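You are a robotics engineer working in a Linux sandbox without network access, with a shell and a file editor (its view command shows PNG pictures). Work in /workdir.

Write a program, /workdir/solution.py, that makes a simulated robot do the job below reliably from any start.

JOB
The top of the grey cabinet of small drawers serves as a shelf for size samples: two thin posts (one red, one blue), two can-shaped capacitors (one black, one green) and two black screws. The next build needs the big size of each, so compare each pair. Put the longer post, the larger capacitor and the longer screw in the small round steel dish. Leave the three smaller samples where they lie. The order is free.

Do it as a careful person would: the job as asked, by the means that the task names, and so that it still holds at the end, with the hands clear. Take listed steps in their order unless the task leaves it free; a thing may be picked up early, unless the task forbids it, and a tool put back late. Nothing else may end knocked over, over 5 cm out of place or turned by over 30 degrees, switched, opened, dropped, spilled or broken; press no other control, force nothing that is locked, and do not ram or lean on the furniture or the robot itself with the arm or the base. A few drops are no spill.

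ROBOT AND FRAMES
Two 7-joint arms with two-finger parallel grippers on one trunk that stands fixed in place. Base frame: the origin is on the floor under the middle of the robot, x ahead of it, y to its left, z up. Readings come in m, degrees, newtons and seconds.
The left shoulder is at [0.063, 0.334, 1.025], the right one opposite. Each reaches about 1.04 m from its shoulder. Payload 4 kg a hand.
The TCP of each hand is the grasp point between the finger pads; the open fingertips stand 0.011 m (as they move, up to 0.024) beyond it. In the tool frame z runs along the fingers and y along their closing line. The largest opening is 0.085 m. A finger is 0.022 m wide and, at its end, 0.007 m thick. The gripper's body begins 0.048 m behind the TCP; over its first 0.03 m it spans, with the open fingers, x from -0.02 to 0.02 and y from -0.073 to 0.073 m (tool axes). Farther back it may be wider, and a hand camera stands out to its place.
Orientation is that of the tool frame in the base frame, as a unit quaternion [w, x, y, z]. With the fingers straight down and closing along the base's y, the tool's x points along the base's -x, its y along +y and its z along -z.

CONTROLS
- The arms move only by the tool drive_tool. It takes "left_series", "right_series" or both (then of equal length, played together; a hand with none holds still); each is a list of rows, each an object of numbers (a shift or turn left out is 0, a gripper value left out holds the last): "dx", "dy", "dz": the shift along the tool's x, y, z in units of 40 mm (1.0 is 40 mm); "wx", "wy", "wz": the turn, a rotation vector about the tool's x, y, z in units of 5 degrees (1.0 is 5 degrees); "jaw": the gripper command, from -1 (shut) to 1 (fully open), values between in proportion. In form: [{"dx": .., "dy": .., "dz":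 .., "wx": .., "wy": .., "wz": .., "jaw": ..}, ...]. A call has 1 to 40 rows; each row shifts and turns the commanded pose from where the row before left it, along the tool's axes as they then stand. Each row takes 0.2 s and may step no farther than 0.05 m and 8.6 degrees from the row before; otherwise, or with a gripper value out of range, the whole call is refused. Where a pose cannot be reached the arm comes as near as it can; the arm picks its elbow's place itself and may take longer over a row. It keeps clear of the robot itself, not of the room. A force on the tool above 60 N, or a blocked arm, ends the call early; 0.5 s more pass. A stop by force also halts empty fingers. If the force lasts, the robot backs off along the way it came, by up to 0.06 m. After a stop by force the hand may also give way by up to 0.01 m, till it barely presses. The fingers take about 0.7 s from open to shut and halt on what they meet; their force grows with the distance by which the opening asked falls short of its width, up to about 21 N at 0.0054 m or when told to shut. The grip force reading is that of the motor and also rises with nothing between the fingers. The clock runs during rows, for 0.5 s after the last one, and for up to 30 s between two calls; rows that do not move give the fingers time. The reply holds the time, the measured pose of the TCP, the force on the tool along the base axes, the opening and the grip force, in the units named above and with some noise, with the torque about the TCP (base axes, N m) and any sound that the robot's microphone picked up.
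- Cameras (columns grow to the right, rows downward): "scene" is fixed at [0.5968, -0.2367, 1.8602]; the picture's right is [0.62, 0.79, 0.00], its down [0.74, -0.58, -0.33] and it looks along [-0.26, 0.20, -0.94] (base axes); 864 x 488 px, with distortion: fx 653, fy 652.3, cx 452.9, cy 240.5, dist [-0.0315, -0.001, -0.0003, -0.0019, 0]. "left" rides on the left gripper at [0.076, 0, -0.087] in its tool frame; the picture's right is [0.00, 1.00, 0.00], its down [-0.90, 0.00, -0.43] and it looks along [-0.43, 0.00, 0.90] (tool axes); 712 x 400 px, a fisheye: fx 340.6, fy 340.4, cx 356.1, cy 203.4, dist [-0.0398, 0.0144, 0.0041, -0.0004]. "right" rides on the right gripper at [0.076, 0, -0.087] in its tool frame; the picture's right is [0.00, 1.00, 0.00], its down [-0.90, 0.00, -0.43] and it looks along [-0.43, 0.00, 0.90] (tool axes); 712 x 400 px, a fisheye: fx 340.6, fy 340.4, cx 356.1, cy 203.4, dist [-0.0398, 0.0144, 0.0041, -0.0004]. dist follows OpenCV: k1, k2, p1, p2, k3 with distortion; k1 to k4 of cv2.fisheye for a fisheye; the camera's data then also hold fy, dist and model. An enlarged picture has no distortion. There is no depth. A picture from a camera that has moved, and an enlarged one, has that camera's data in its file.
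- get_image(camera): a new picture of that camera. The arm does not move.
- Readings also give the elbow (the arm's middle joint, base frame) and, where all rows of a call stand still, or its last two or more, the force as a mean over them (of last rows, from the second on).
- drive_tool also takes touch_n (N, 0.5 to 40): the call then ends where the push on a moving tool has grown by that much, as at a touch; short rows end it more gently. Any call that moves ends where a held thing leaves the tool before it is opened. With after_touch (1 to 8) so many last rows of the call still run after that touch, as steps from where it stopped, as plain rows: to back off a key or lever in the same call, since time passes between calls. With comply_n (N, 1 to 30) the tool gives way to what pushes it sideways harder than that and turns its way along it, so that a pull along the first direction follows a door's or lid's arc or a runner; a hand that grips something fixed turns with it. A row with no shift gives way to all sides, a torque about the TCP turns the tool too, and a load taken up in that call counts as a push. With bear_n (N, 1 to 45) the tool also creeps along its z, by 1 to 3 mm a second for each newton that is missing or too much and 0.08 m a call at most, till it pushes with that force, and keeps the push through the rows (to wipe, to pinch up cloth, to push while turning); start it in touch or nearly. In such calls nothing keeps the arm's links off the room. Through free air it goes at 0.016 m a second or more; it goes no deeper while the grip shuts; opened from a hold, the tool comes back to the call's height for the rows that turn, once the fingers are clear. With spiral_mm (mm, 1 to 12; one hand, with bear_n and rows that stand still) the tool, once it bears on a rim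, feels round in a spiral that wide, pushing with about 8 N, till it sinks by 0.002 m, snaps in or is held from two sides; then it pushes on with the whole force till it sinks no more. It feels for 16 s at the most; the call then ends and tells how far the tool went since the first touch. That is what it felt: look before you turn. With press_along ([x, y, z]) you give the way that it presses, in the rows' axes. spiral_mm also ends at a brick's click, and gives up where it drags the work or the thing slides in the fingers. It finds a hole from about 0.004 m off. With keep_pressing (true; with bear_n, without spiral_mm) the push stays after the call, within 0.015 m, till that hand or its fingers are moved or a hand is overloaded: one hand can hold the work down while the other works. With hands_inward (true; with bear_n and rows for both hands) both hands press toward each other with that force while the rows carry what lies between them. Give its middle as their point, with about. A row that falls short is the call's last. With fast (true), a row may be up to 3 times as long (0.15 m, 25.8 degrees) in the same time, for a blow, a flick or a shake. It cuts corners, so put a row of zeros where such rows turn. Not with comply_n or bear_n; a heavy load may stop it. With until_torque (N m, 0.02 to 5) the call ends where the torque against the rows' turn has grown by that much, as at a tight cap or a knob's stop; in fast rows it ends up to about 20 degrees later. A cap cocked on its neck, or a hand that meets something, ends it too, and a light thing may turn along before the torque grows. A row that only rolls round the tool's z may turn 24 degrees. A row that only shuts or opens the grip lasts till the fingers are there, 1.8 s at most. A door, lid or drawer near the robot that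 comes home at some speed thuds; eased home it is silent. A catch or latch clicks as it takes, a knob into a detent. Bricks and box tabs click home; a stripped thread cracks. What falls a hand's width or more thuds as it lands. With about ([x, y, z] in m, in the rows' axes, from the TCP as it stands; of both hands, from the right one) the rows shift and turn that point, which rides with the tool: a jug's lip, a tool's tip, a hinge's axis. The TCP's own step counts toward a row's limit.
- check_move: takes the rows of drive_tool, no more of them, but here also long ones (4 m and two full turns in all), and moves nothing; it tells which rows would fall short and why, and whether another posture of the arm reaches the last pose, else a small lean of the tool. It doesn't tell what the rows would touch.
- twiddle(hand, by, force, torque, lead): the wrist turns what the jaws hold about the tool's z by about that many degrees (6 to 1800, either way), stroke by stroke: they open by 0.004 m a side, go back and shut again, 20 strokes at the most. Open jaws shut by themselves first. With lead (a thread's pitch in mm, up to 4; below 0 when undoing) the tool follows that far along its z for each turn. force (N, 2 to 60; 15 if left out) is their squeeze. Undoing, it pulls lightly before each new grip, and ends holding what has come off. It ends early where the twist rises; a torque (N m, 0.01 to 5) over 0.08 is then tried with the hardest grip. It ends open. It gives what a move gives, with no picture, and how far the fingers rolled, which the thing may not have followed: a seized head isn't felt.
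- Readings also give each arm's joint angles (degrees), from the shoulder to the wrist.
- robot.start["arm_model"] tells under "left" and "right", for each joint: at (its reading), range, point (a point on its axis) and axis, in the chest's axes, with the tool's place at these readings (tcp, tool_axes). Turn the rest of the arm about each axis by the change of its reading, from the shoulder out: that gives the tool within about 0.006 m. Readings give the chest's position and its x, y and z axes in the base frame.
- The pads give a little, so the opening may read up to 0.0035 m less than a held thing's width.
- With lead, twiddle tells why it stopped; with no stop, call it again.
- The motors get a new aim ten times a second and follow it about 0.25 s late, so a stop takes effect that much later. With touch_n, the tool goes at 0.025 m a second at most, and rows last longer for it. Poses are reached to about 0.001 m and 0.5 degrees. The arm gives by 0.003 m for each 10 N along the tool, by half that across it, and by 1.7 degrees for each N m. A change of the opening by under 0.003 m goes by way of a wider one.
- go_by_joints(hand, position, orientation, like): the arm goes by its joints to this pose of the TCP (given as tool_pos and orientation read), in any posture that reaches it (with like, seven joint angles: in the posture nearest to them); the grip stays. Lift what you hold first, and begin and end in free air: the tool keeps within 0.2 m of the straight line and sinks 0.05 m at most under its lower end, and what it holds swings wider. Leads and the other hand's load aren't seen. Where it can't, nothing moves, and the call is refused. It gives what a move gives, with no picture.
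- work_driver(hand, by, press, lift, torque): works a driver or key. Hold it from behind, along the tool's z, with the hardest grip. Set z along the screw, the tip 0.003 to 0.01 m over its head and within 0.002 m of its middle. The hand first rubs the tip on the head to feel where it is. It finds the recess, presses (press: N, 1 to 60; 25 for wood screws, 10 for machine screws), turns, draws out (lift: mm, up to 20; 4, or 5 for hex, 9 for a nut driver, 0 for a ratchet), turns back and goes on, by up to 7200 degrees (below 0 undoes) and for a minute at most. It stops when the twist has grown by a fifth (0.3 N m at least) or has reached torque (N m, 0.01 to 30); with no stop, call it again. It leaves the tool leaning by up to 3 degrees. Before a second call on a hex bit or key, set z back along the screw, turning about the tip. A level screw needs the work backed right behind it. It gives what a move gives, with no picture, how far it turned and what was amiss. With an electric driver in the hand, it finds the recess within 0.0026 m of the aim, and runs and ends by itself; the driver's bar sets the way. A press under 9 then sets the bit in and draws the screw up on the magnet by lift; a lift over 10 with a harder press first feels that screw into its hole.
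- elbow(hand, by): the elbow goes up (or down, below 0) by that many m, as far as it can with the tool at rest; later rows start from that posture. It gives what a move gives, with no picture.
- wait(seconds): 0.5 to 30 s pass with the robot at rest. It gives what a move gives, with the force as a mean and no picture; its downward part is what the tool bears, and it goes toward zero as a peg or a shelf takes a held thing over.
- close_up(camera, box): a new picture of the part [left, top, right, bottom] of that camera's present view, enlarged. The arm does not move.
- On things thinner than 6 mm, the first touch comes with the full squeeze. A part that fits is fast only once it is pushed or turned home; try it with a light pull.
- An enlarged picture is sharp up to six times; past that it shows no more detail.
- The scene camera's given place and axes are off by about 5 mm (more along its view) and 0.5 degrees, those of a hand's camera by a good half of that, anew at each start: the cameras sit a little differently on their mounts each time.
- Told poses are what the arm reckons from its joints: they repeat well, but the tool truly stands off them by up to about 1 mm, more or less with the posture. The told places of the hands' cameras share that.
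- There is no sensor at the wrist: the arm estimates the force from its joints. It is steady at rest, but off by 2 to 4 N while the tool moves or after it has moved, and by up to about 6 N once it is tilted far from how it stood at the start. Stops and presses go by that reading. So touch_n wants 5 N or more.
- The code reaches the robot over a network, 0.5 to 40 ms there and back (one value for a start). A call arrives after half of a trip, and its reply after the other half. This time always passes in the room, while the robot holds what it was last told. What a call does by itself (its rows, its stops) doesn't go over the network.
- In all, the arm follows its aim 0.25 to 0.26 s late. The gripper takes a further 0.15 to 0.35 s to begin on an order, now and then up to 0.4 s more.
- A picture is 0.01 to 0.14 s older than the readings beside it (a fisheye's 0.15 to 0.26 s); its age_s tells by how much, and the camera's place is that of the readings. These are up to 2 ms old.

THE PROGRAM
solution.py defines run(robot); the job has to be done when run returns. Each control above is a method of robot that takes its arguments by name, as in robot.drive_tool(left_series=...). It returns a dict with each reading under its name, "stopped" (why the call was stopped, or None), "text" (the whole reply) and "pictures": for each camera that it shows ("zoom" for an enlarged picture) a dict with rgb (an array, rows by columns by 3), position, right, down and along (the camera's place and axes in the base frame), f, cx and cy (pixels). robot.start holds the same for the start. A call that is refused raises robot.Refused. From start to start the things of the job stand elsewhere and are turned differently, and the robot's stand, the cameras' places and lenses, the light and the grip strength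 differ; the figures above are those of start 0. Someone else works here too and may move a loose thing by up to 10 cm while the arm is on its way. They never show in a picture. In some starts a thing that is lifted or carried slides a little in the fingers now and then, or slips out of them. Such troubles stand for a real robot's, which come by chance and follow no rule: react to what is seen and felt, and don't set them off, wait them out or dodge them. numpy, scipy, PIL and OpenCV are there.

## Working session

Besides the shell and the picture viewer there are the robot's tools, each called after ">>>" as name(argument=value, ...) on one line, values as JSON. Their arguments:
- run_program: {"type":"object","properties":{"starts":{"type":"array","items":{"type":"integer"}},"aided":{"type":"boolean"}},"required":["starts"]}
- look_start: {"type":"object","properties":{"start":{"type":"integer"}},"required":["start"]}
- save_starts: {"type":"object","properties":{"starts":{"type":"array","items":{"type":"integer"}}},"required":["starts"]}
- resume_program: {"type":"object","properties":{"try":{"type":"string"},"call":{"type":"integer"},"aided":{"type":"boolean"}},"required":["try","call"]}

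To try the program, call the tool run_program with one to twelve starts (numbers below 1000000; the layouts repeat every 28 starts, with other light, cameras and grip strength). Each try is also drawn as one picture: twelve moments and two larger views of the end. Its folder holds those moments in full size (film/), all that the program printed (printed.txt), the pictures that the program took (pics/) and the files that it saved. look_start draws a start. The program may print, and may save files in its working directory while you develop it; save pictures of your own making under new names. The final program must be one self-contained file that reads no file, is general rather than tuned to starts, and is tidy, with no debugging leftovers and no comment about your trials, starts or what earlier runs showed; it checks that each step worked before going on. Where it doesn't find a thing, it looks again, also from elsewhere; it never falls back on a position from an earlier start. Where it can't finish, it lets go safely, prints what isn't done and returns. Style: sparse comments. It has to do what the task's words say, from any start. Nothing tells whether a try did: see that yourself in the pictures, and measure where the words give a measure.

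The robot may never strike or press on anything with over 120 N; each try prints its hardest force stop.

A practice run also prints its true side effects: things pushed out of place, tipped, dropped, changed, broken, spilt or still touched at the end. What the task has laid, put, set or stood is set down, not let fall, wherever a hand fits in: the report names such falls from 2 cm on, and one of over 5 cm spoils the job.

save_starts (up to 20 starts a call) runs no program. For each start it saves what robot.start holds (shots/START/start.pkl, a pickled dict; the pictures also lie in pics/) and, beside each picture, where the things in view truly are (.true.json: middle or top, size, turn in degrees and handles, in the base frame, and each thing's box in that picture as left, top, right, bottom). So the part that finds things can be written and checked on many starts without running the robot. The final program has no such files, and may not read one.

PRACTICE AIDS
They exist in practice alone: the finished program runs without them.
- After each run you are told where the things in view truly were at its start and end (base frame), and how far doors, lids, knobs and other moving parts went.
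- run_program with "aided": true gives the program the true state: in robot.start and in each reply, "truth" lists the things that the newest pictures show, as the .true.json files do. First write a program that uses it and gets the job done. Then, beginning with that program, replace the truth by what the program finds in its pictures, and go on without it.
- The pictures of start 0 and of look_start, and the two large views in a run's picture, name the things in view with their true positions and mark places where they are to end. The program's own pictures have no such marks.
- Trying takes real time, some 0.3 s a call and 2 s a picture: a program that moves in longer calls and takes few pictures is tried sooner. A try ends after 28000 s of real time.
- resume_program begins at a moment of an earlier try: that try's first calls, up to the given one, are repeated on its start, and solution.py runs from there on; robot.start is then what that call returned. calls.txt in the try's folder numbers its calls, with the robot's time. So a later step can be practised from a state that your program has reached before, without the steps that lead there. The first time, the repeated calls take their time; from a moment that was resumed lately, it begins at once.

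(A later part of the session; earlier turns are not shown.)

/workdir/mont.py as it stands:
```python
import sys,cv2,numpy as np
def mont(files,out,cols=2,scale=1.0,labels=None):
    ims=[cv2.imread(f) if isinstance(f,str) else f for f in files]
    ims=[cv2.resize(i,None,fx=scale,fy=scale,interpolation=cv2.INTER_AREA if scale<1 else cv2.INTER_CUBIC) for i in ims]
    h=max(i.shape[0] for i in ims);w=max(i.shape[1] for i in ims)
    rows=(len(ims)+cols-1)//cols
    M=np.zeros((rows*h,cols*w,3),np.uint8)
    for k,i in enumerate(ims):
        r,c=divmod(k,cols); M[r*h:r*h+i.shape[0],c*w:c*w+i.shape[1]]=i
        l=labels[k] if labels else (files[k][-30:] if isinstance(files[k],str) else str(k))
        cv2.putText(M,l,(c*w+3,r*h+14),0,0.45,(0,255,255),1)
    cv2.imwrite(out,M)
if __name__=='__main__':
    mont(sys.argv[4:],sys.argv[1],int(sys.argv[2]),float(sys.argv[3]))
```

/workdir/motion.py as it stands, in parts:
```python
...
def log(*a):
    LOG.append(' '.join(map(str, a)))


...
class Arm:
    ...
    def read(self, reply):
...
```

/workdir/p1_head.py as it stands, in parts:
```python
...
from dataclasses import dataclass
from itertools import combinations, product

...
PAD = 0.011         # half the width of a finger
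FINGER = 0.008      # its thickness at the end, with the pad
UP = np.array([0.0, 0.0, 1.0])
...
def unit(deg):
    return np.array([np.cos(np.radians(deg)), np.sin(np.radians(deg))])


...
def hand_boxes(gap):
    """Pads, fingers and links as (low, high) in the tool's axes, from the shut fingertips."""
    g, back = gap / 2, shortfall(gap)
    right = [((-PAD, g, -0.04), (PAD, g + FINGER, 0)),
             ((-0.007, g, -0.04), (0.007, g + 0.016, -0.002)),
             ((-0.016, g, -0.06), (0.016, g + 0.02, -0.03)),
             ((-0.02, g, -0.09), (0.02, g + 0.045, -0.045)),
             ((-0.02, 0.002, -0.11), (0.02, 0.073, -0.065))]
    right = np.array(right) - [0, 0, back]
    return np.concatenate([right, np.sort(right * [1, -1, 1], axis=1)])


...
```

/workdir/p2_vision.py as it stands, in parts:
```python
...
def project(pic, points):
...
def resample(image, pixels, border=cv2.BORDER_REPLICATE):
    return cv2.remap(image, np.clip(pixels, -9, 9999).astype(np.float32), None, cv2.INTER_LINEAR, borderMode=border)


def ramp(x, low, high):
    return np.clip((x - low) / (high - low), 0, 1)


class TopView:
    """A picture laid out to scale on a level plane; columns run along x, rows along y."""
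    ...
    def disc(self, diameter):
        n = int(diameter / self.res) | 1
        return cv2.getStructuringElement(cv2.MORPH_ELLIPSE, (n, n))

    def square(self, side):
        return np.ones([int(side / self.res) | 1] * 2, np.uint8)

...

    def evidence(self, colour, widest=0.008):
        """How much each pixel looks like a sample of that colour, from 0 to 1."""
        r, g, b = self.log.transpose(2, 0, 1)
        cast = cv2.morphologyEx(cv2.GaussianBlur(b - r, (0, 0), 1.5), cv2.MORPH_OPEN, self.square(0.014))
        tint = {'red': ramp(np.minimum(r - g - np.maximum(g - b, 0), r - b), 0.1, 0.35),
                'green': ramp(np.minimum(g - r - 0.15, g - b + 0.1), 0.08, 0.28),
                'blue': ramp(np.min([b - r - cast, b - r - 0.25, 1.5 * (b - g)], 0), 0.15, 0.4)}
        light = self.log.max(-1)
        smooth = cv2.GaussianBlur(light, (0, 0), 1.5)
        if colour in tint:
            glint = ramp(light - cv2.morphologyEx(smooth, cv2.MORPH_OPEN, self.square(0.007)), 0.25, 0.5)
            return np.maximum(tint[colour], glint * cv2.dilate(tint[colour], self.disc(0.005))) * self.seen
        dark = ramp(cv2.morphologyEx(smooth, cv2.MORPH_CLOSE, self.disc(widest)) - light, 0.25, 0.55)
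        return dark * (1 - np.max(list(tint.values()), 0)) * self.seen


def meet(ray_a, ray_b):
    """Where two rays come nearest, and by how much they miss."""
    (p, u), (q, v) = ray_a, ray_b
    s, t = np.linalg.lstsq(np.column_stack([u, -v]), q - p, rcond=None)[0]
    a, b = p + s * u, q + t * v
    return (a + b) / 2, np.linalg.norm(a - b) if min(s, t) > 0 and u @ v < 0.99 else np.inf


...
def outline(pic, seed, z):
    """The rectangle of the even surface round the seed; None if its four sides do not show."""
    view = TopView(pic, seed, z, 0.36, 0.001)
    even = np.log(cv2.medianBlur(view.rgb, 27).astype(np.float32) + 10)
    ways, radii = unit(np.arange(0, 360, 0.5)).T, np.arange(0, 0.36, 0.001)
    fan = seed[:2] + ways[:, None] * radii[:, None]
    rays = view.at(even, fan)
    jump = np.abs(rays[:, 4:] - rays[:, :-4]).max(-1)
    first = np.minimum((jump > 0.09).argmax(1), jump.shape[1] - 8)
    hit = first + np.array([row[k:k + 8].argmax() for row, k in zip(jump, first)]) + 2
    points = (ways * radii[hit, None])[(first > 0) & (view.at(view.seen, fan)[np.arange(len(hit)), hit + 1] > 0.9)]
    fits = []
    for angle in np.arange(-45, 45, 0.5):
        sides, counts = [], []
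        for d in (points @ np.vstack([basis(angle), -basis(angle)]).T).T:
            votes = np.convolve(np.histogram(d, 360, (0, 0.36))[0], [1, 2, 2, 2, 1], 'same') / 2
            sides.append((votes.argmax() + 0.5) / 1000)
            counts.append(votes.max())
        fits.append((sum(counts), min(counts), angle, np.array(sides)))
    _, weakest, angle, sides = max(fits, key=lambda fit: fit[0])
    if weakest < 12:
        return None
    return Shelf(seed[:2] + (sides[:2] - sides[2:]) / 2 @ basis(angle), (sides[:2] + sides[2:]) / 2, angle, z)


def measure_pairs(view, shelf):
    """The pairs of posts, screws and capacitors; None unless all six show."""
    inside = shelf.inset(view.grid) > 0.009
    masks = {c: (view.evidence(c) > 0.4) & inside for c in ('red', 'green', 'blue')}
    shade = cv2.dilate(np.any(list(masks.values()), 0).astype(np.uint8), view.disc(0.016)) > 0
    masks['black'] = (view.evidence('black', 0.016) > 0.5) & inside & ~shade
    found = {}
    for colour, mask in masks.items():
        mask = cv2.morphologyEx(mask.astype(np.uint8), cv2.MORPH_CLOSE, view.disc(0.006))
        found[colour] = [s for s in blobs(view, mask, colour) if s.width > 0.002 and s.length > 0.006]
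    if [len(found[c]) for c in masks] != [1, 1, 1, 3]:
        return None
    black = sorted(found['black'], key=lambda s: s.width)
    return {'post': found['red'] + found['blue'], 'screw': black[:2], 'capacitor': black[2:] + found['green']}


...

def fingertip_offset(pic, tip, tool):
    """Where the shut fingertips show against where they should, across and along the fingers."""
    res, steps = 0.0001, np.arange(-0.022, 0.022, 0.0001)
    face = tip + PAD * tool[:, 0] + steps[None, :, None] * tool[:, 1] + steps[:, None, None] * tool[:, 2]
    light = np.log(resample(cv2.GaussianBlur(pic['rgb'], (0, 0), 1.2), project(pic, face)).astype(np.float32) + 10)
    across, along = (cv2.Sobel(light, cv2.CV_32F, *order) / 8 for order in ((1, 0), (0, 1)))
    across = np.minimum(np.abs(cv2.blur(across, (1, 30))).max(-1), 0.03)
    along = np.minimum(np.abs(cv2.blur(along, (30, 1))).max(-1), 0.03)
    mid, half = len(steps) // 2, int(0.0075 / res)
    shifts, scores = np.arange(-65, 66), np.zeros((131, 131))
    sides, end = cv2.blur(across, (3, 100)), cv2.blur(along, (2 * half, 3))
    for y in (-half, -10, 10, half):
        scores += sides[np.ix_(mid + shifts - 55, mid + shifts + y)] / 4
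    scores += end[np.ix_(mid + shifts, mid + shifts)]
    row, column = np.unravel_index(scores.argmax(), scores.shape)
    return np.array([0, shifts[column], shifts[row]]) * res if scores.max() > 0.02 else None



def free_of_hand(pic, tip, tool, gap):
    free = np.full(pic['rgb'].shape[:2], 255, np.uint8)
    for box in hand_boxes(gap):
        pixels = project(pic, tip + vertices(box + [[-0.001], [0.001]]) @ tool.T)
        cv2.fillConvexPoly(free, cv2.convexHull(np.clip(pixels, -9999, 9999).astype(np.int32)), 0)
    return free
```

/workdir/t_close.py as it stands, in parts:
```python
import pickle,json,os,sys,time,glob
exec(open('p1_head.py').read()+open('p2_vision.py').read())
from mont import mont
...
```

View /workdir/v/a.png

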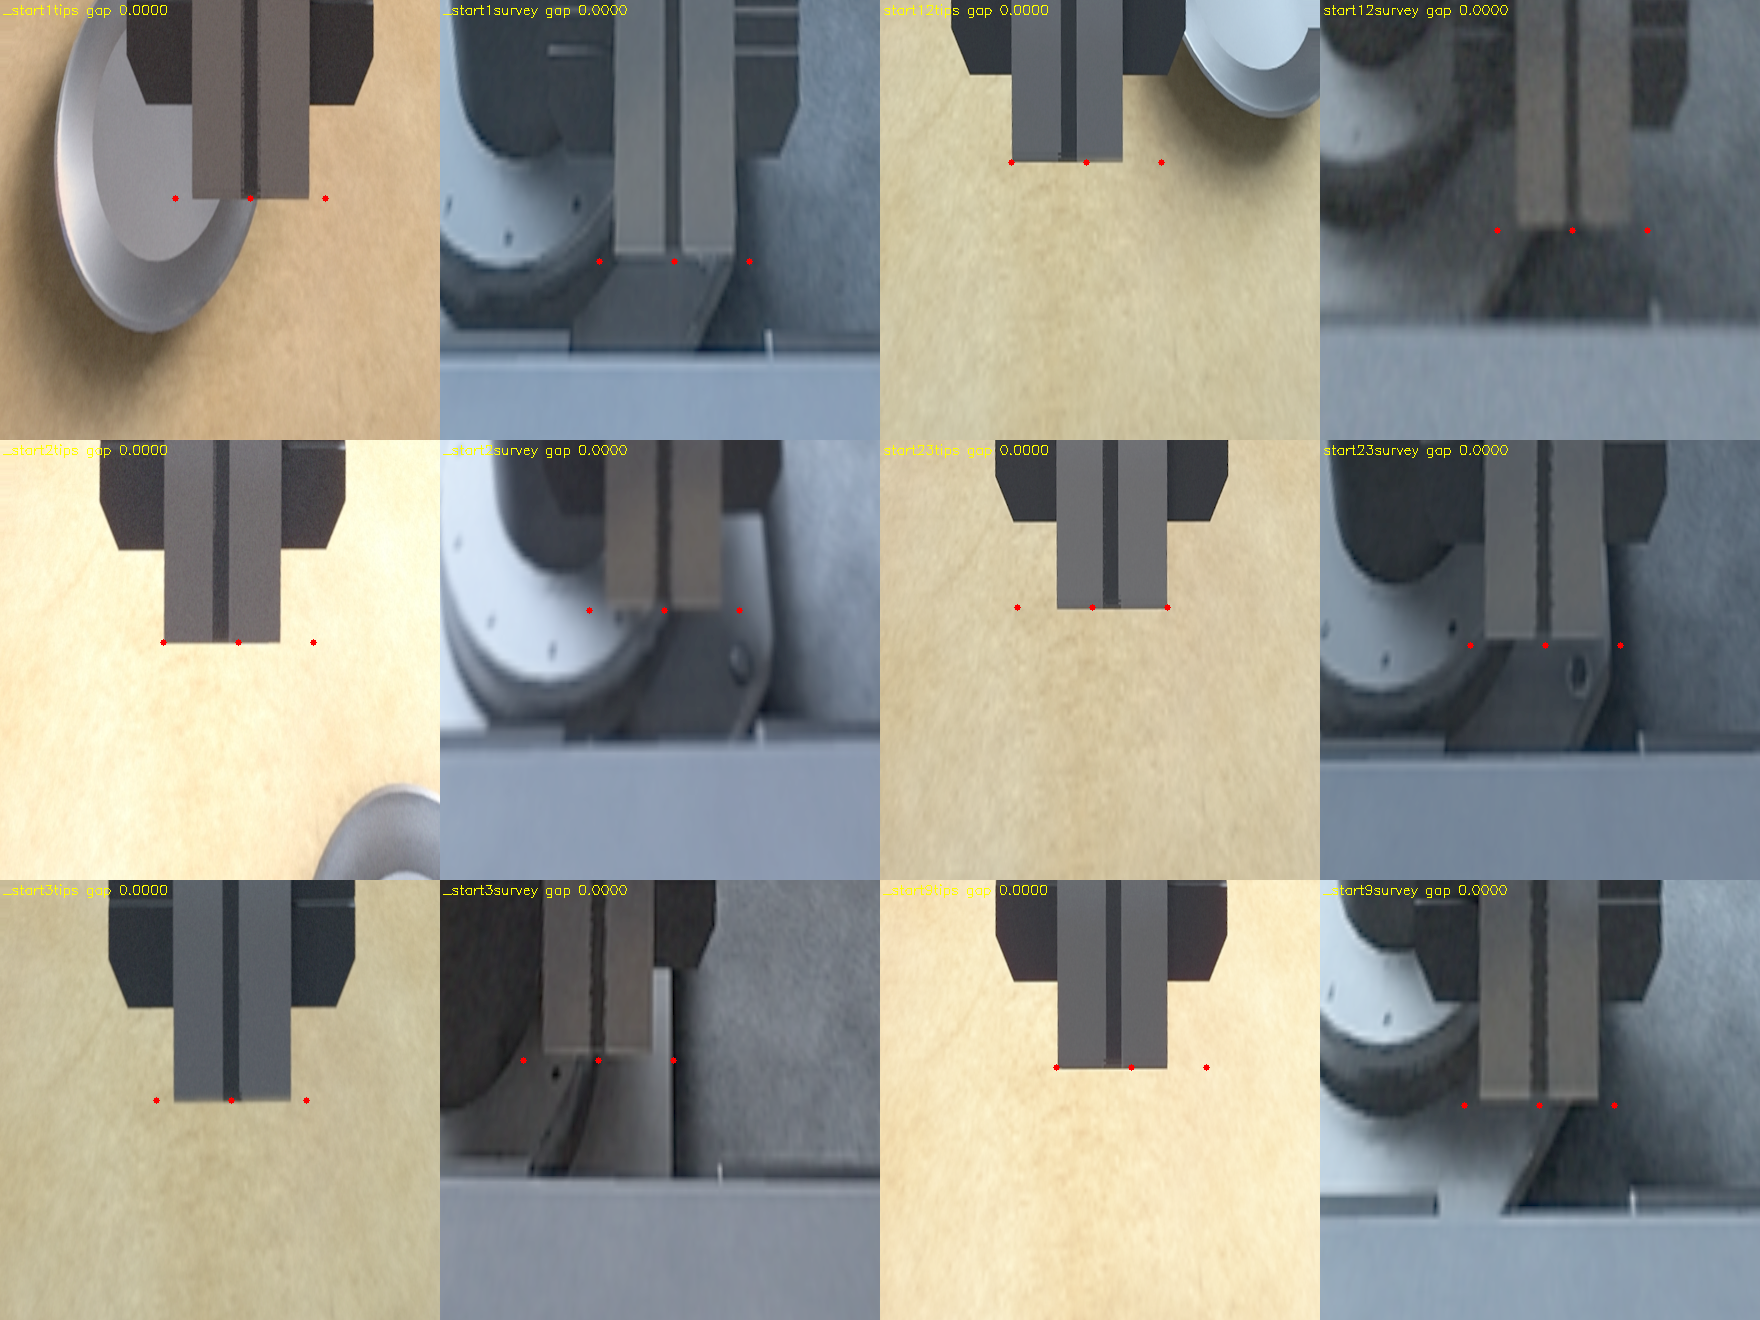

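```bash
cd /workdir && python3 - <<'EOF'
s=open('p2_vision.py').read()
a=s.index("def fingertip_offset("); b=s.index("def free_of_hand(")
s=s[:a]+'''def fingertip_offset(pic, tip, tool):
    """Where the shut fingertips show less where they should, in the tool's axes; None if unclear."""
    res, middle, half, seam = 0.0001, 220, 57, 7
    steps = np.arange(-middle, middle) * res
    face = tip + PAD * tool[:, 0] + steps[None, :, None] * tool[:, 1] + steps[:, None, None] * tool[:, 2]
    light = np.log(resample(cv2.GaussianBlur(pic['rgb'], (0, 0), 1.2), project(pic, face)).astype(np.float32) + 10)
    across, along = (cv2.Sobel(light, cv2.CV_32F, *order) / 8 for order in ((1, 0), (0, 1)))
    sides = cv2.blur(np.minimum(np.abs(cv2.blur(across, (1, 30))).max(-1), 0.03), (5, 100))
    end = cv2.blur(np.minimum(np.abs(cv2.blur(along, (30, 1))).max(-1), 0.03), (2 * half, 5))
    at = middle + np.arange(-105, 106)
    scores = end[np.ix_(at, at)] + sum(sides[np.ix_(at - 55, at + y)] for y in (-half, -seam, seam, half)) / 2
    row, column = np.unravel_index(scores.argmax(), scores.shape)
    offset = np.array([0, steps[at[column]], steps[at[row]]])
    sight = tool.T @ (face[middle, middle] - pic['position'])
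    return offset - sight * (offset @ sight) / (sight @ sight) if scores.max() > 0.025 else None


'''+s[b:]
s=s.replace("ways, radii = unit(np.arange(0, 360, 0.5)).T, np.arange(0, 0.36, 0.001)","ways, radii = unit(np.arange(0, 360, 0.5)).T, np.arange(0.02, 0.36, 0.001)")
s=s.replace("cv2.medianBlur(view.rgb, 27)","cv2.medianBlur(view.rgb, 35)")
open('p2_vision.py','w').write(s)
s=open('p1_head.py').read()
s=s.replace("FINGER = 0.008      # its thickness at the end, with the pad","FINGER = 0.007      # its thickness at the end")
a=s.index("    right = [("); b=s.index("    right = np.array(right)")
s=s[:a]+'''    right = [((-PAD, g, -0.04), (PAD, g + FINGER, 0)),
             ((-0.007, g, -0.04), (0.007, g + 0.0135, -0.003)),
             ((-0.011, g, -0.06), (0.011, g + 0.02, -0.03)),
             ((-0.014, g, -0.09), (0.014, g + 0.045, -0.045)),
             ((-0.02, 0.002, -0.11), (0.02, 0.073, -0.065))]
'''+s[b:]
open('p1_head.py','w').write(s)
EOF
python3 t_close.py -s -d
```

```text
runs/005_start1 tips [-0.9  3.  -0.5]
runs/005_start1 survey [1.7 1.4 1. ]
 shelf [0.002  0.0025] [0.0805 0.2   ] 0.0
   None
   hover long standoff (array([ 0.3, -2.3]), 0.2) 0.18
   down long standoff (array([ 0.2, -1.1]), 0.1) 0.18
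   dishlow long standoff [(array([ 0.6, -3.1]), 0.0397, 0.95)]
   dishin long standoff [(array([ 0.6, -2.6]), 0.0396, 1.0)]
   after long standoff (array([ 0.3, -2.2]), 0.1) 0.18
   after long standoff [(array([ 0.5, -1.6]), 0.0397, 0.93)]
   hover long screw (array([ 2.4, -5. ]), -2.6) 0.18
   down long screw (array([ 0.9, -1.6]), -4.3) 0.18
   dishlow long screw [(array([ 3.1, -3.5]), 0.0397, 1.0)]
   dishin long screw [(array([ 0.9, -2.2]), 0.0399, 1.0)]
   after long screw (array([ 0.3, -2.6]), -0.3) 0.18
   after long screw [(array([ 0.3, -2.4]), 0.0397, 0.92)]
   hover large capacitor (array([ 0.6, -2.3]), 0.6) 0.14
   down large capacitor (array([ 0.1, -0.8]), 0.7) 0.15
   dishlow large capacitor [(array([ 0.7, -2.8]), 0.04, 1.0)]
   dishin large capacitor [(array([ 0.8, -2.7]), 0.0397, 1.0)]
   after large capacitor (array([-0.8, -2.3]), -1.3) 0.17
   after large capacitor [(array([-0.1, -1.9]), 0.0399, 0.95)]
runs/005_start12 tips [-2.6 -3.1 -1.5]
runs/005_start12 survey [0.4 3.2 0.2]
 shelf [ 0.0003 -0.0003] [0.0795 0.196 ] 0.5
   None
   hover long standoff (array([ 0.5, -0.7]), 0.2) 0.19
   down long standoff (array([ 0.6, -1.6]), 0.1) 0.18
   dishlow long standoff [(array([-0.1, -1.2]), 0.0396, 0.8)]
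   dishin long standoff [(array([ 0.5, -1.3]), 0.04, 0.82)]
   after long standoff (array([-0.4, -1.3]), 0.1) 0.18
   after long standoff [(array([-0.9, -1.1]), 0.0395, 0.85)]
   hover long screw (array([ 1.7, -1.1]), -2.0) 0.17
   down long screw (array([ 1.1, -0.7]), -2.4) 0.17
   dishlow long screw [(array([1.4, 1.1]), 0.0421, 0.89)]
   dishin long screw [(array([ 0.8, -1.4]), 0.0396, 0.84)]
   after long screw (array([ 0.7, -3. ]), 2.9) 0.18
   after long screw [(array([-0.3, -0.2]), 0.0398, 0.81)]
   hover large capacitor (array([ 0.9, -0.1]), 0.5) 0.16
   down large capacitor (array([ 0.6, -0.5]), 3.0) 0.18
   dishlow large capacitor [(array([ 0.4, -1.6]), 0.0399, 0.89)]
   dishin large capacitor [(array([ 0.5, -1.9]), 0.0394, 0.94)]
   after large capacitor (array([-0.5, -1.1]), -0.5) 0.14
   after large capacitor [(array([-0.2, -0.6]), 0.0395, 0.85)]
runs/005_start2 tips [-0.7  0.1 -0.4]
runs/005_start2 survey [-2.2  0.3 -1.3]
 shelf [ 0.0022 -0.0003] [0.081  0.2005] -0.5
   [('red', 20.0, 4.1, 2.8), ('blue', 36.7, 5.8, 3.1), ('black', 6.6, 2.5, 5.7), ('black', 33.9, 5.9, 2.8), ('black', 18.8, 8.0, 4.5), ('green', 21.9, 10.7, 1.4)]
   hover long standoff (array([ 0.5, -2.9]), -0.1) 0.18
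   down long standoff (array([-0.3, -1. ]), -1.1) 0.18
   hover long standoff (array([-0.1, -1.6]), 0.2) 0.18
   down long standoff (array([-0.4, -1.5]), -0.4) 0.19
   dishlow long standoff [(array([ 0.8, -3.5]), 0.04, 0.83)]
   dishin long standoff [(array([ 0.7, -3.3]), 0.0395, 0.89)]
   after long standoff (array([-0.3, -3.9]), -1.1) 0.18
   after long standoff [(array([-0.2, -3.1]), 0.0401, 0.86)]
   hover long screw (array([ 2.8, -3.9]), -1.7) 0.18
   down long screw (array([ 0.5, -1.3]), -3.4) 0.19
   hover long screw (array([ 3.3, -1.9]), -1.7) 0.18
   down long screw (array([ 1.5, -1.2]), -3.7) 0.18
   dishlow long screw [(array([ 0.3, -2.7]), 0.0406, 0.99)]
   dishin long screw [(array([ 0.3, -1.8]), 0.0404, 1.0)]
   after long screw (array([ 1.2, -1.6]), 0.5) 0.19
   after long screw [(array([ 0.2, -1.8]), 0.0401, 0.87)]
   hover large capacitor (array([ 0.5, -3.1]), 0.1) 0.15
   down large capacitor (array([-0.1, -0.1]), 0.7) 0.15
   dishlow large capacitor [(array([-0.3, -3.4]), 0.0402, 0.86)]
   dishin large capacitor [(array([ 0.4, -2.1]), 0.0401, 1.0)]
   after large capacitor (array([-0.3, -1.1]), -2.1) 0.15
   after large capacitor [(array([ 0.3, -1.4]), 0.0401, 0.85)]
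runs/005_start23 tips [-2.3  1.  -1.3]
runs/005_start23 survey [-0.7  0.5 -0.4]
 shelf [ 0.0027 -0.0008] [0.0805 0.2   ] -0.5
   None
   hover long standoff (array([-34.1,  -3.1]), -0.1) 0.19
   hover long standoff None 0.20
   hover long standoff (array([ 0.5, -2.9]), -0.1) 0.19
   down long standoff (array([-0.6, -2.1]), -0.1) 0.18
   dishlow long standoff [(array([ 1.3, -4.5]), 0.039, 0.86)]
   dishin long standoff [(array([ 0.1, -3.1]), 0.0392, 1.0)]
   after long standoff (array([-0.6, -1. ]), 0.2) 0.19
   after long standoff [(array([-1. , -1.4]), 0.0395, 0.84)]
   hover long screw (array([ 0.3, -1.7]), -2.1) 0.18
   down long screw (array([ 0.3, -1.5]), -4.3) 0.19
   dishlow long screw [(array([ 1.8, -3.1]), 0.0395, 0.96)]
   dishin long screw [(array([ 1. , -3.4]), 0.0388, 1.0)]
   after long screw (array([-1.2, -1. ]), -1.0) 0.18
   after long screw [(array([-0.5, -1.6]), 0.0394, 0.85)]
   hover large capacitor (array([ 0.2, -3. ]), 0.0) 0.15
   down large capacitor (array([-0.8, -1.1]), 0.6) 0.15
   dishlow large capacitor [(array([ 0.8, -2.9]), 0.0394, 0.96)]
   dishin large capacitor [(array([ 0.7, -3.1]), 0.0389, 1.0)]
   after large capacitor (array([-2.6, -1. ]), -0.9) 0.15
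   after large capacitor [(array([-0.7, -1.3]), 0.0394, 0.86)]
runs/005_start3 tips [0.1 1.1 0.1]
runs/005_start3 survey [-1.8 -6.4 -1.1]
 shelf [-0.0018  0.0027] [0.0785 0.195 ] 0.5
   [('red', 20.4, 5.0, 2.4), ('blue', 36.0, 5.8, 1.2), ('black', 12.4, 5.1, 5.1), ('black', 32.8, 5.4, 3.7), ('black', 18.8, 8.1, 0.6), ('green', 22.4, 11.4, 2.6)]
   hover long standoff None 0.19
   hover long standoff (array([ 0.9, -2.1]), -0.3) 0.18
   down long standoff (array([ 0.6, -1.4]), -0.2) 0.18
   dishlow long standoff [(array([ 0. , -2.6]), 0.0394, 0.8)]
   dishin long standoff [(array([ 0.4, -2.4]), 0.0393, 0.91)]
   after long standoff (array([ 0.4, -2.7]), -0.0) 0.18
   after long standoff [(array([ 0.2, -2.4]), 0.0398, 0.87)]
   hover long screw (array([ 0.8, -2.9]), -1.7) 0.18
   down long screw (array([ 0.2, -1.5]), -4.0) 0.18
   dishlow long screw [(array([ 0.3, -2.4]), 0.0401, 1.0)]
   dishin long screw [(array([ 0.9, -1.8]), 0.0399, 1.0)]
   after long screw (array([ 0.6, -2.6]), -0.9) 0.18
   after long screw [(array([ 0.5, -2.3]), 0.0398, 0.86)]
   hover large capacitor (array([ 0.4, -0.7]), -0.1) 0.14
   down large capacitor (array([-0.5, -0.8]), 0.4) 0.14
   hover large capacitor (array([ 0.1, -1.4]), 0.2) 0.15
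   down large capacitor (array([-0.4, -0.9]), -0.1) 0.15
   dishlow large capacitor [(array([-0.3, -2.2]), 0.0398, 0.93)]
   dishin large capacitor [(array([ 0.6, -2.3]), 0.0397, 1.0)]
   after large capacitor (array([-0.3, -1.9]), -1.0) 0.14
   after large capacitor [(array([ 0.3, -2.2]), 0.0397, 0.87)]
runs/005_start9 tips [-1.4  1.3 -0.9]
runs/005_start9 survey [ 0.2 -0.1  0.1]
 shelf [0.0033 0.0012] [0.081 0.2  ] -0.5
   None
   hover long standoff (array([ 0.7, -3.5]), -0.1) 0.18
   down long standoff (array([-0.3, -2.6]), -0.4) 0.18
   dishlow long standoff [(array([-0.1, -4.4]), 0.0382, 0.8)]
   dishin long standoff [(array([ 0.3, -4.2]), 0.0379, 0.94)]
   after long standoff (array([-2. , -2.5]), -0.0) 0.18
   after long standoff [(array([-1.6, -2.4]), 0.0388, 0.84)]
   hover long screw (array([ 1.1, -2.9]), -1.3) 0.18
   down long screw (array([ 0.2, -2.4]), -2.5) 0.18
   hover long screw (array([ 2.6, -4.5]), 1.8) 0.18
   down long screw (array([ 1.2, -3. ]), -0.3) 0.18
   hover long screw (array([ 1.6, -2.7]), 1.2) 0.18
   down long screw (array([ 1. , -2.2]), -0.7) 0.18
   hover long screw (array([ 2.5, -3.3]), 1.3) 0.18
   down long screw (array([ 2.4, -2.3]), -0.4) 0.18
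   dishlow long screw [(array([ 2.6, -3.7]), 0.0388, 1.0)]
   dishin long screw [(array([ 1.5, -4.1]), 0.0379, 1.0)]
   after long screw (array([ 0.2, -2.9]), 2.1) 0.18
   after long screw [(array([ 0.5, -2.7]), 0.0389, 0.84)]
   hover large capacitor (array([-0.4, -1.7]), 0.9) 0.14
   down large capacitor (array([-0.6, -2.2]), -2.5) 0.14
   dishlow large capacitor [(array([ 2.5, -4. ]), 0.0387, 0.9)]
   dishin large capacitor [(array([ 0.9, -3.9]), 0.038, 1.0)]
   after large capacitor (array([-1.3, -1.7]), -0.9) 0.14
   after large capacitor [(array([-0.3, -1.9]), 0.0387, 0.85)]
```

View /workdir/v/a.png

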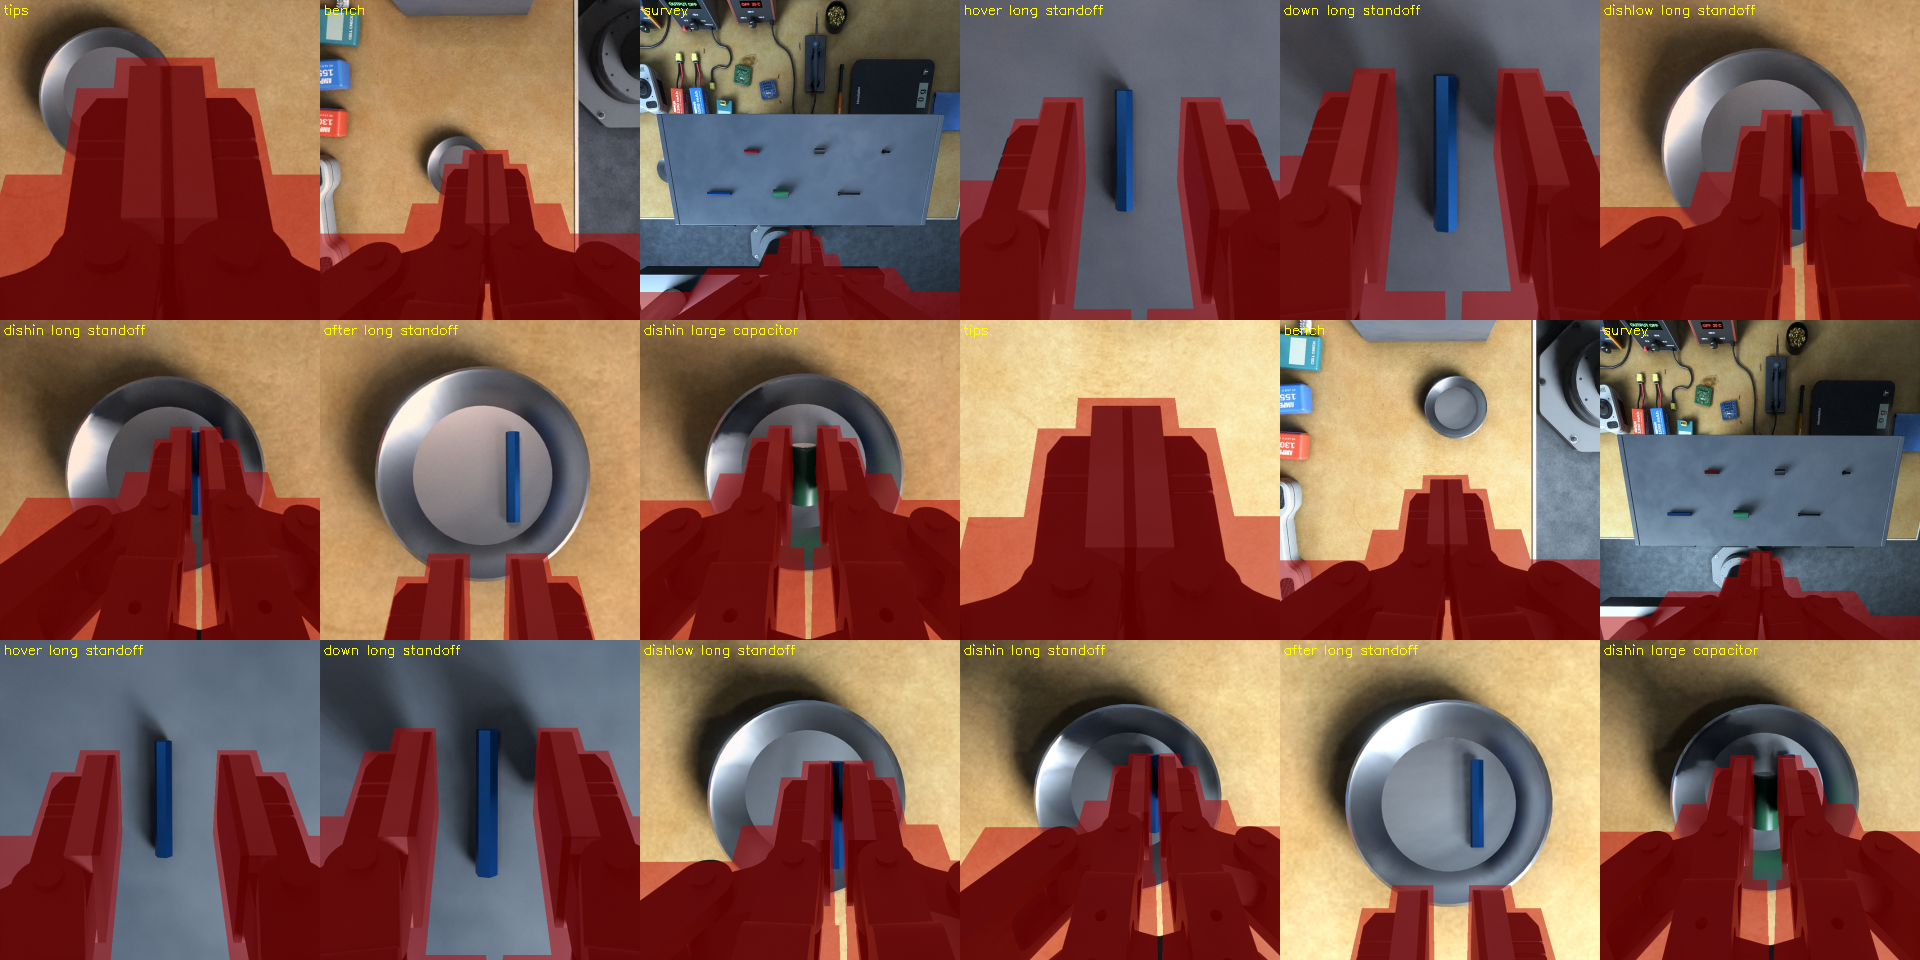

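```bash
cd /workdir && cat > t_surv.py <<'EOF'
import pickle,json,os,sys,time,glob
exec(open('p1_head.py').read()+open('p2_vision.py').read())
from mont import mont
ims=[];labs=[]
N=['short standoff','long standoff','short screw','long screw','small capacitor','large capacitor']
for run in sorted(glob.glob('runs/005*')):
    D=pickle.load(open(run+'/data.pkl','rb'))
    for d in D:
        if d['tag']=='survey':
            pic=d['pic'];T=d['truth']
            for n in N:
                if n not in T: ims.append(np.zeros((9,9,3),np.uint8)); labs.append(n); continue
                v=TopView(pic,T[n]['centre'],1.053,.028,.0004)
                e=np.dstack([v.evidence(k) for k in ('red','green','blue')])+v.evidence('black',.016)[...,None]
                ims.append(np.hstack([v.rgb[:,30:-30],(np.clip(e,0,1)*255).astype(np.uint8)[:,30:-30]])[...,::-1].copy()); labs.append('')
mont(ims,'v/a.png',6,1.5,labs)
print(list(T))
EOF
python3 t_surv.py
```

```text
['long standoff', 'steel parts dish', 'large capacitor', 'long screw', 'landing skid', 'SKIDS drawer', 'ferrite ring', 'short standoff', 'small capacitor', 'plug cover', 'SPACERS drawer', 'FERRITES drawer', 'CAPS 470 drawer', 'PLUG CAPS drawer', 'CAPS 1000 drawer', 'WASHERS drawer', 'M3 x 30 drawer', 'short screw']
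```

View /workdir/v/a.png

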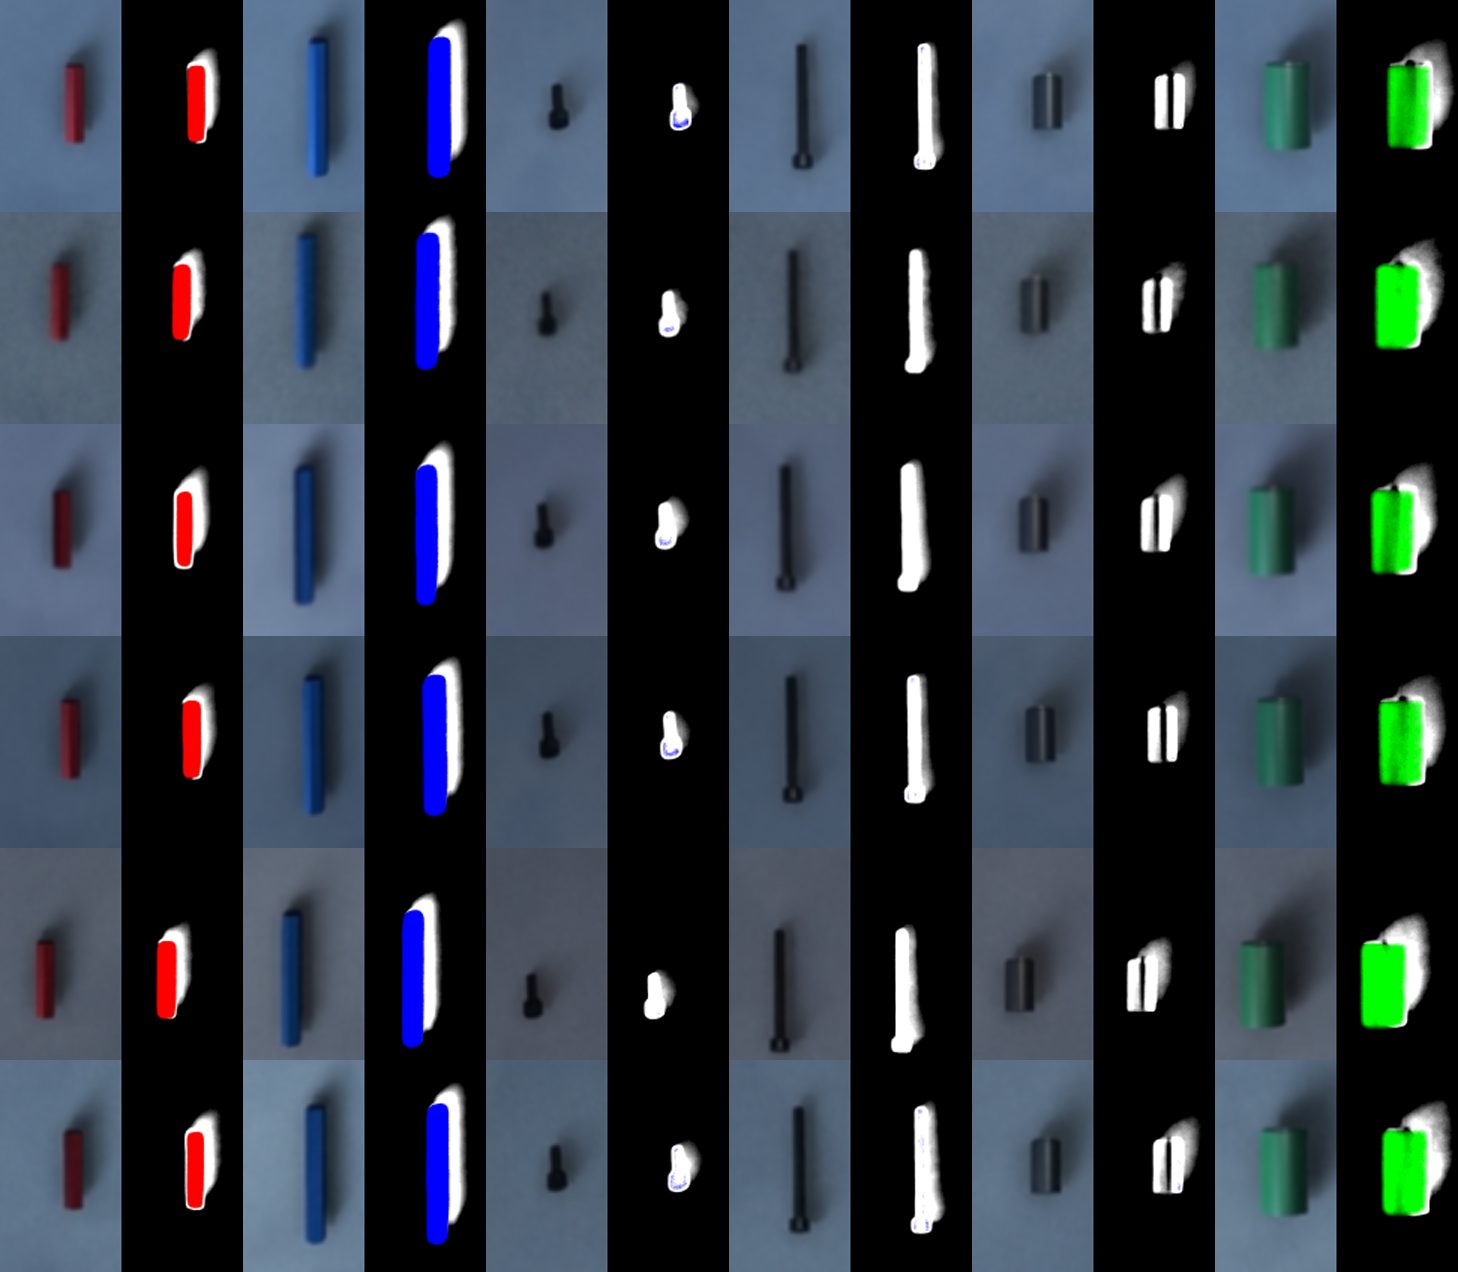

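```bash
cd /workdir && python3 - <<'EOF'
s=open('p2_vision.py').read()
a=s.index("    def evidence(self"); b=s.index("def meet(")
s=s[:a]+'''    @cached_property
    def tints(self):
        r, g, b = self.log.transpose(2, 0, 1)
        cast = cv2.morphologyEx(cv2.GaussianBlur(b - r, (0, 0), 1.5), cv2.MORPH_OPEN, self.square(0.014))
        vivid = ramp(np.ptp(self.rgb, axis=-1).astype(np.float32), 16, 32)
        return {'red': vivid * ramp(np.minimum(r - g - np.maximum(g - b, 0), r - b), 0.1, 0.35),
                'green': vivid * ramp(np.minimum(g - r - 0.15, g - b + 0.1), 0.08, 0.28),
                'blue': vivid * ramp(np.min([b - r - cast, b - r - 0.25, 1.5 * (b - g)], 0), 0.15, 0.4)}

    def evidence(self, colour, widest=0.008):
        """How much each pixel looks like a sample of that colour, from 0 to 1."""
        light = self.log.max(-1)
        smooth = cv2.GaussianBlur(light, (0, 0), 1.5)
        if colour in self.tints:
            tint = self.tints[colour]
            glint = ramp(light - cv2.morphologyEx(smooth, cv2.MORPH_OPEN, self.square(0.007)), 0.25, 0.5)
            return np.maximum(tint, glint * cv2.dilate(tint, self.disc(0.005))) * self.seen
        dark = (cv2.morphologyEx(smooth, cv2.MORPH_CLOSE, self.disc(widest)) - light) * self.seen
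        deepest = cv2.dilate(cv2.GaussianBlur(dark, (0, 0), 1.0), self.square(0.008))
        dark = ramp(dark, 0.3, 0.5) * ramp(dark / np.maximum(deepest, 0.1), 0.45, 0.65)
        return cv2.morphologyEx(dark * (1 - np.max(list(self.tints.values()), 0)), cv2.MORPH_CLOSE, self.disc(0.0015))


'''+s[b:]
s=s.replace("    if [len(found[c]) for c in masks] != [1, 1, 1, 3]:\n","    if [len(found[c]) for c in masks] != [1, 1, 1, 3]:\n        print('DBG',[(x.colour,x.xy.round(3),round(x.length,4),round(x.width,4)) for v in found.values() for x in v])\n")
open('p2_vision.py','w').write(s)
s=open('p1_head.py').read()
s=s.replace("from itertools","from functools import cached_property\nfrom itertools")
open('p1_head.py','w').write(s)
EOF
python3 t_surv.py >/dev/null; cp v/a.png v/b.png; python3 t_close.py -s | grep -v -e standoff -e capacitor -e tips
```

```text
runs/005_start1 survey [1.7 1.4 1. ]
 shelf [0.002  0.0025] [0.0805 0.2   ] 0.0
   [('red', 20.0, 4.6, 2.3), ('blue', 37.2, 6.2, 2.7), ('black', 32.8, 3.2, 2.2), ('black', 11.9, 3.4, 1.8), ('black', 14.3, 7.5, 2.3), ('green', 21.6, 10.5, 1.9)]
   hover long screw (array([ 2.4, -4.9]), -3.6) 0.26
   down long screw None 0.27
   after long screw (array([ 0.4, -2.6]), -0.0) 0.25
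runs/005_start12 survey [0.4 3.2 0.2]
 shelf [ 0.0003 -0.0003] [0.0795 0.196 ] 0.5
   [('red', 20.0, 4.5, 1.0), ('blue', 36.0, 6.2, 1.3), ('black', 11.2, 2.9, 2.2), ('black', 32.0, 3.0, 1.7), ('black', 14.1, 6.9, 0.4), ('green', 22.0, 10.4, 0.9)]
   hover long screw (array([-49.3, -36.3]), 0.4) 0.19
   down long screw (array([ 0.9, -0.7]), -1.7) 0.19
   after long screw (array([ 0.7, -2.8]), 2.9) 0.19
runs/005_start2 survey [-2.2  0.3 -1.3]
 shelf [ 0.0022 -0.0003] [0.081  0.2005] -0.5
   [('red', 19.9, 3.8, 3.0), ('blue', 36.7, 5.8, 3.1), ('black', 11.2, 3.2, 1.8), ('black', 33.0, 3.3, 1.7), ('black', 14.3, 7.3, 2.9), ('green', 22.0, 9.7, 1.1)]
   hover long screw (array([ 2.4, -3.4]), -3.5) 0.20
   down long screw (array([ 0.2, -1.2]), -2.9) 0.20
   hover long screw (array([ 2.9, -1.2]), -3.7) 0.20
   down long screw None 0.21
   after long screw (array([ 1.2, -1.6]), 0.3) 0.20
runs/005_start23 survey [-0.7  0.5 -0.4]
 shelf [ 0.0027 -0.0008] [0.0805 0.2   ] -0.5
   [('red', 20.4, 4.6, 3.1), ('blue', 37.2, 6.2, 3.6), ('black', 33.2, 3.2, 1.6), ('black', 11.9, 3.3, 1.8), ('black', 14.5, 7.3, 3.3), ('green', 22.1, 10.4, 1.6)]
   hover long screw (array([ 0.2, -1.6]), -2.9) 0.28
   down long screw None 0.26
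   after long screw (array([-1.2, -0.9]), -1.1) 0.26
runs/005_start3 survey [-1.8 -6.4 -1.1]
 shelf [-0.0018  0.0027] [0.0785 0.195 ] 0.5
   [('red', 20.0, 4.9, 2.4), ('blue', 35.9, 5.5, 1.4), ('black', 32.0, 3.0, 3.8), ('black', 11.2, 3.3, 5.5), ('black', 14.2, 7.1, 2.3), ('green', 22.0, 9.8, 3.3)]
   hover long screw (array([ 0.5, -2.3]), -3.6) 0.27
   down long screw None 0.27
   after long screw (array([ 0.5, -2.6]), -0.6) 0.25
runs/005_start9 survey [ 0.2 -0.1  0.1]
 shelf [0.0033 0.0012] [0.081 0.2  ] -0.5
   [('red', 20.0, 4.1, 3.6), ('blue', 36.9, 5.9, 3.8), ('black', 32.8, 3.1, 2.6), ('black', 11.9, 3.3, 2.7), ('black', 14.3, 7.5, 3.5), ('green', 22.2, 10.9, 2.3)]
   hover long screw (array([ 0.4, -2.4]), -1.8) 0.19
   down long screw (array([-0.1, -2.5]), -1.0) 0.19
   hover long screw (array([ 2.3, -4.2]), 0.5) 0.19
   down long screw None 0.20
   hover long screw (array([ 1.4, -2.3]), -0.3) 0.20
   down long screw None 0.20
   hover long screw (array([ 2.2, -2.6]), -0.3) 0.19
   down long screw (array([ 2.1, -2.3]), -1.1) 0.19
   after long screw (array([ 0.1, -2.7]), 1.8) 0.19
```

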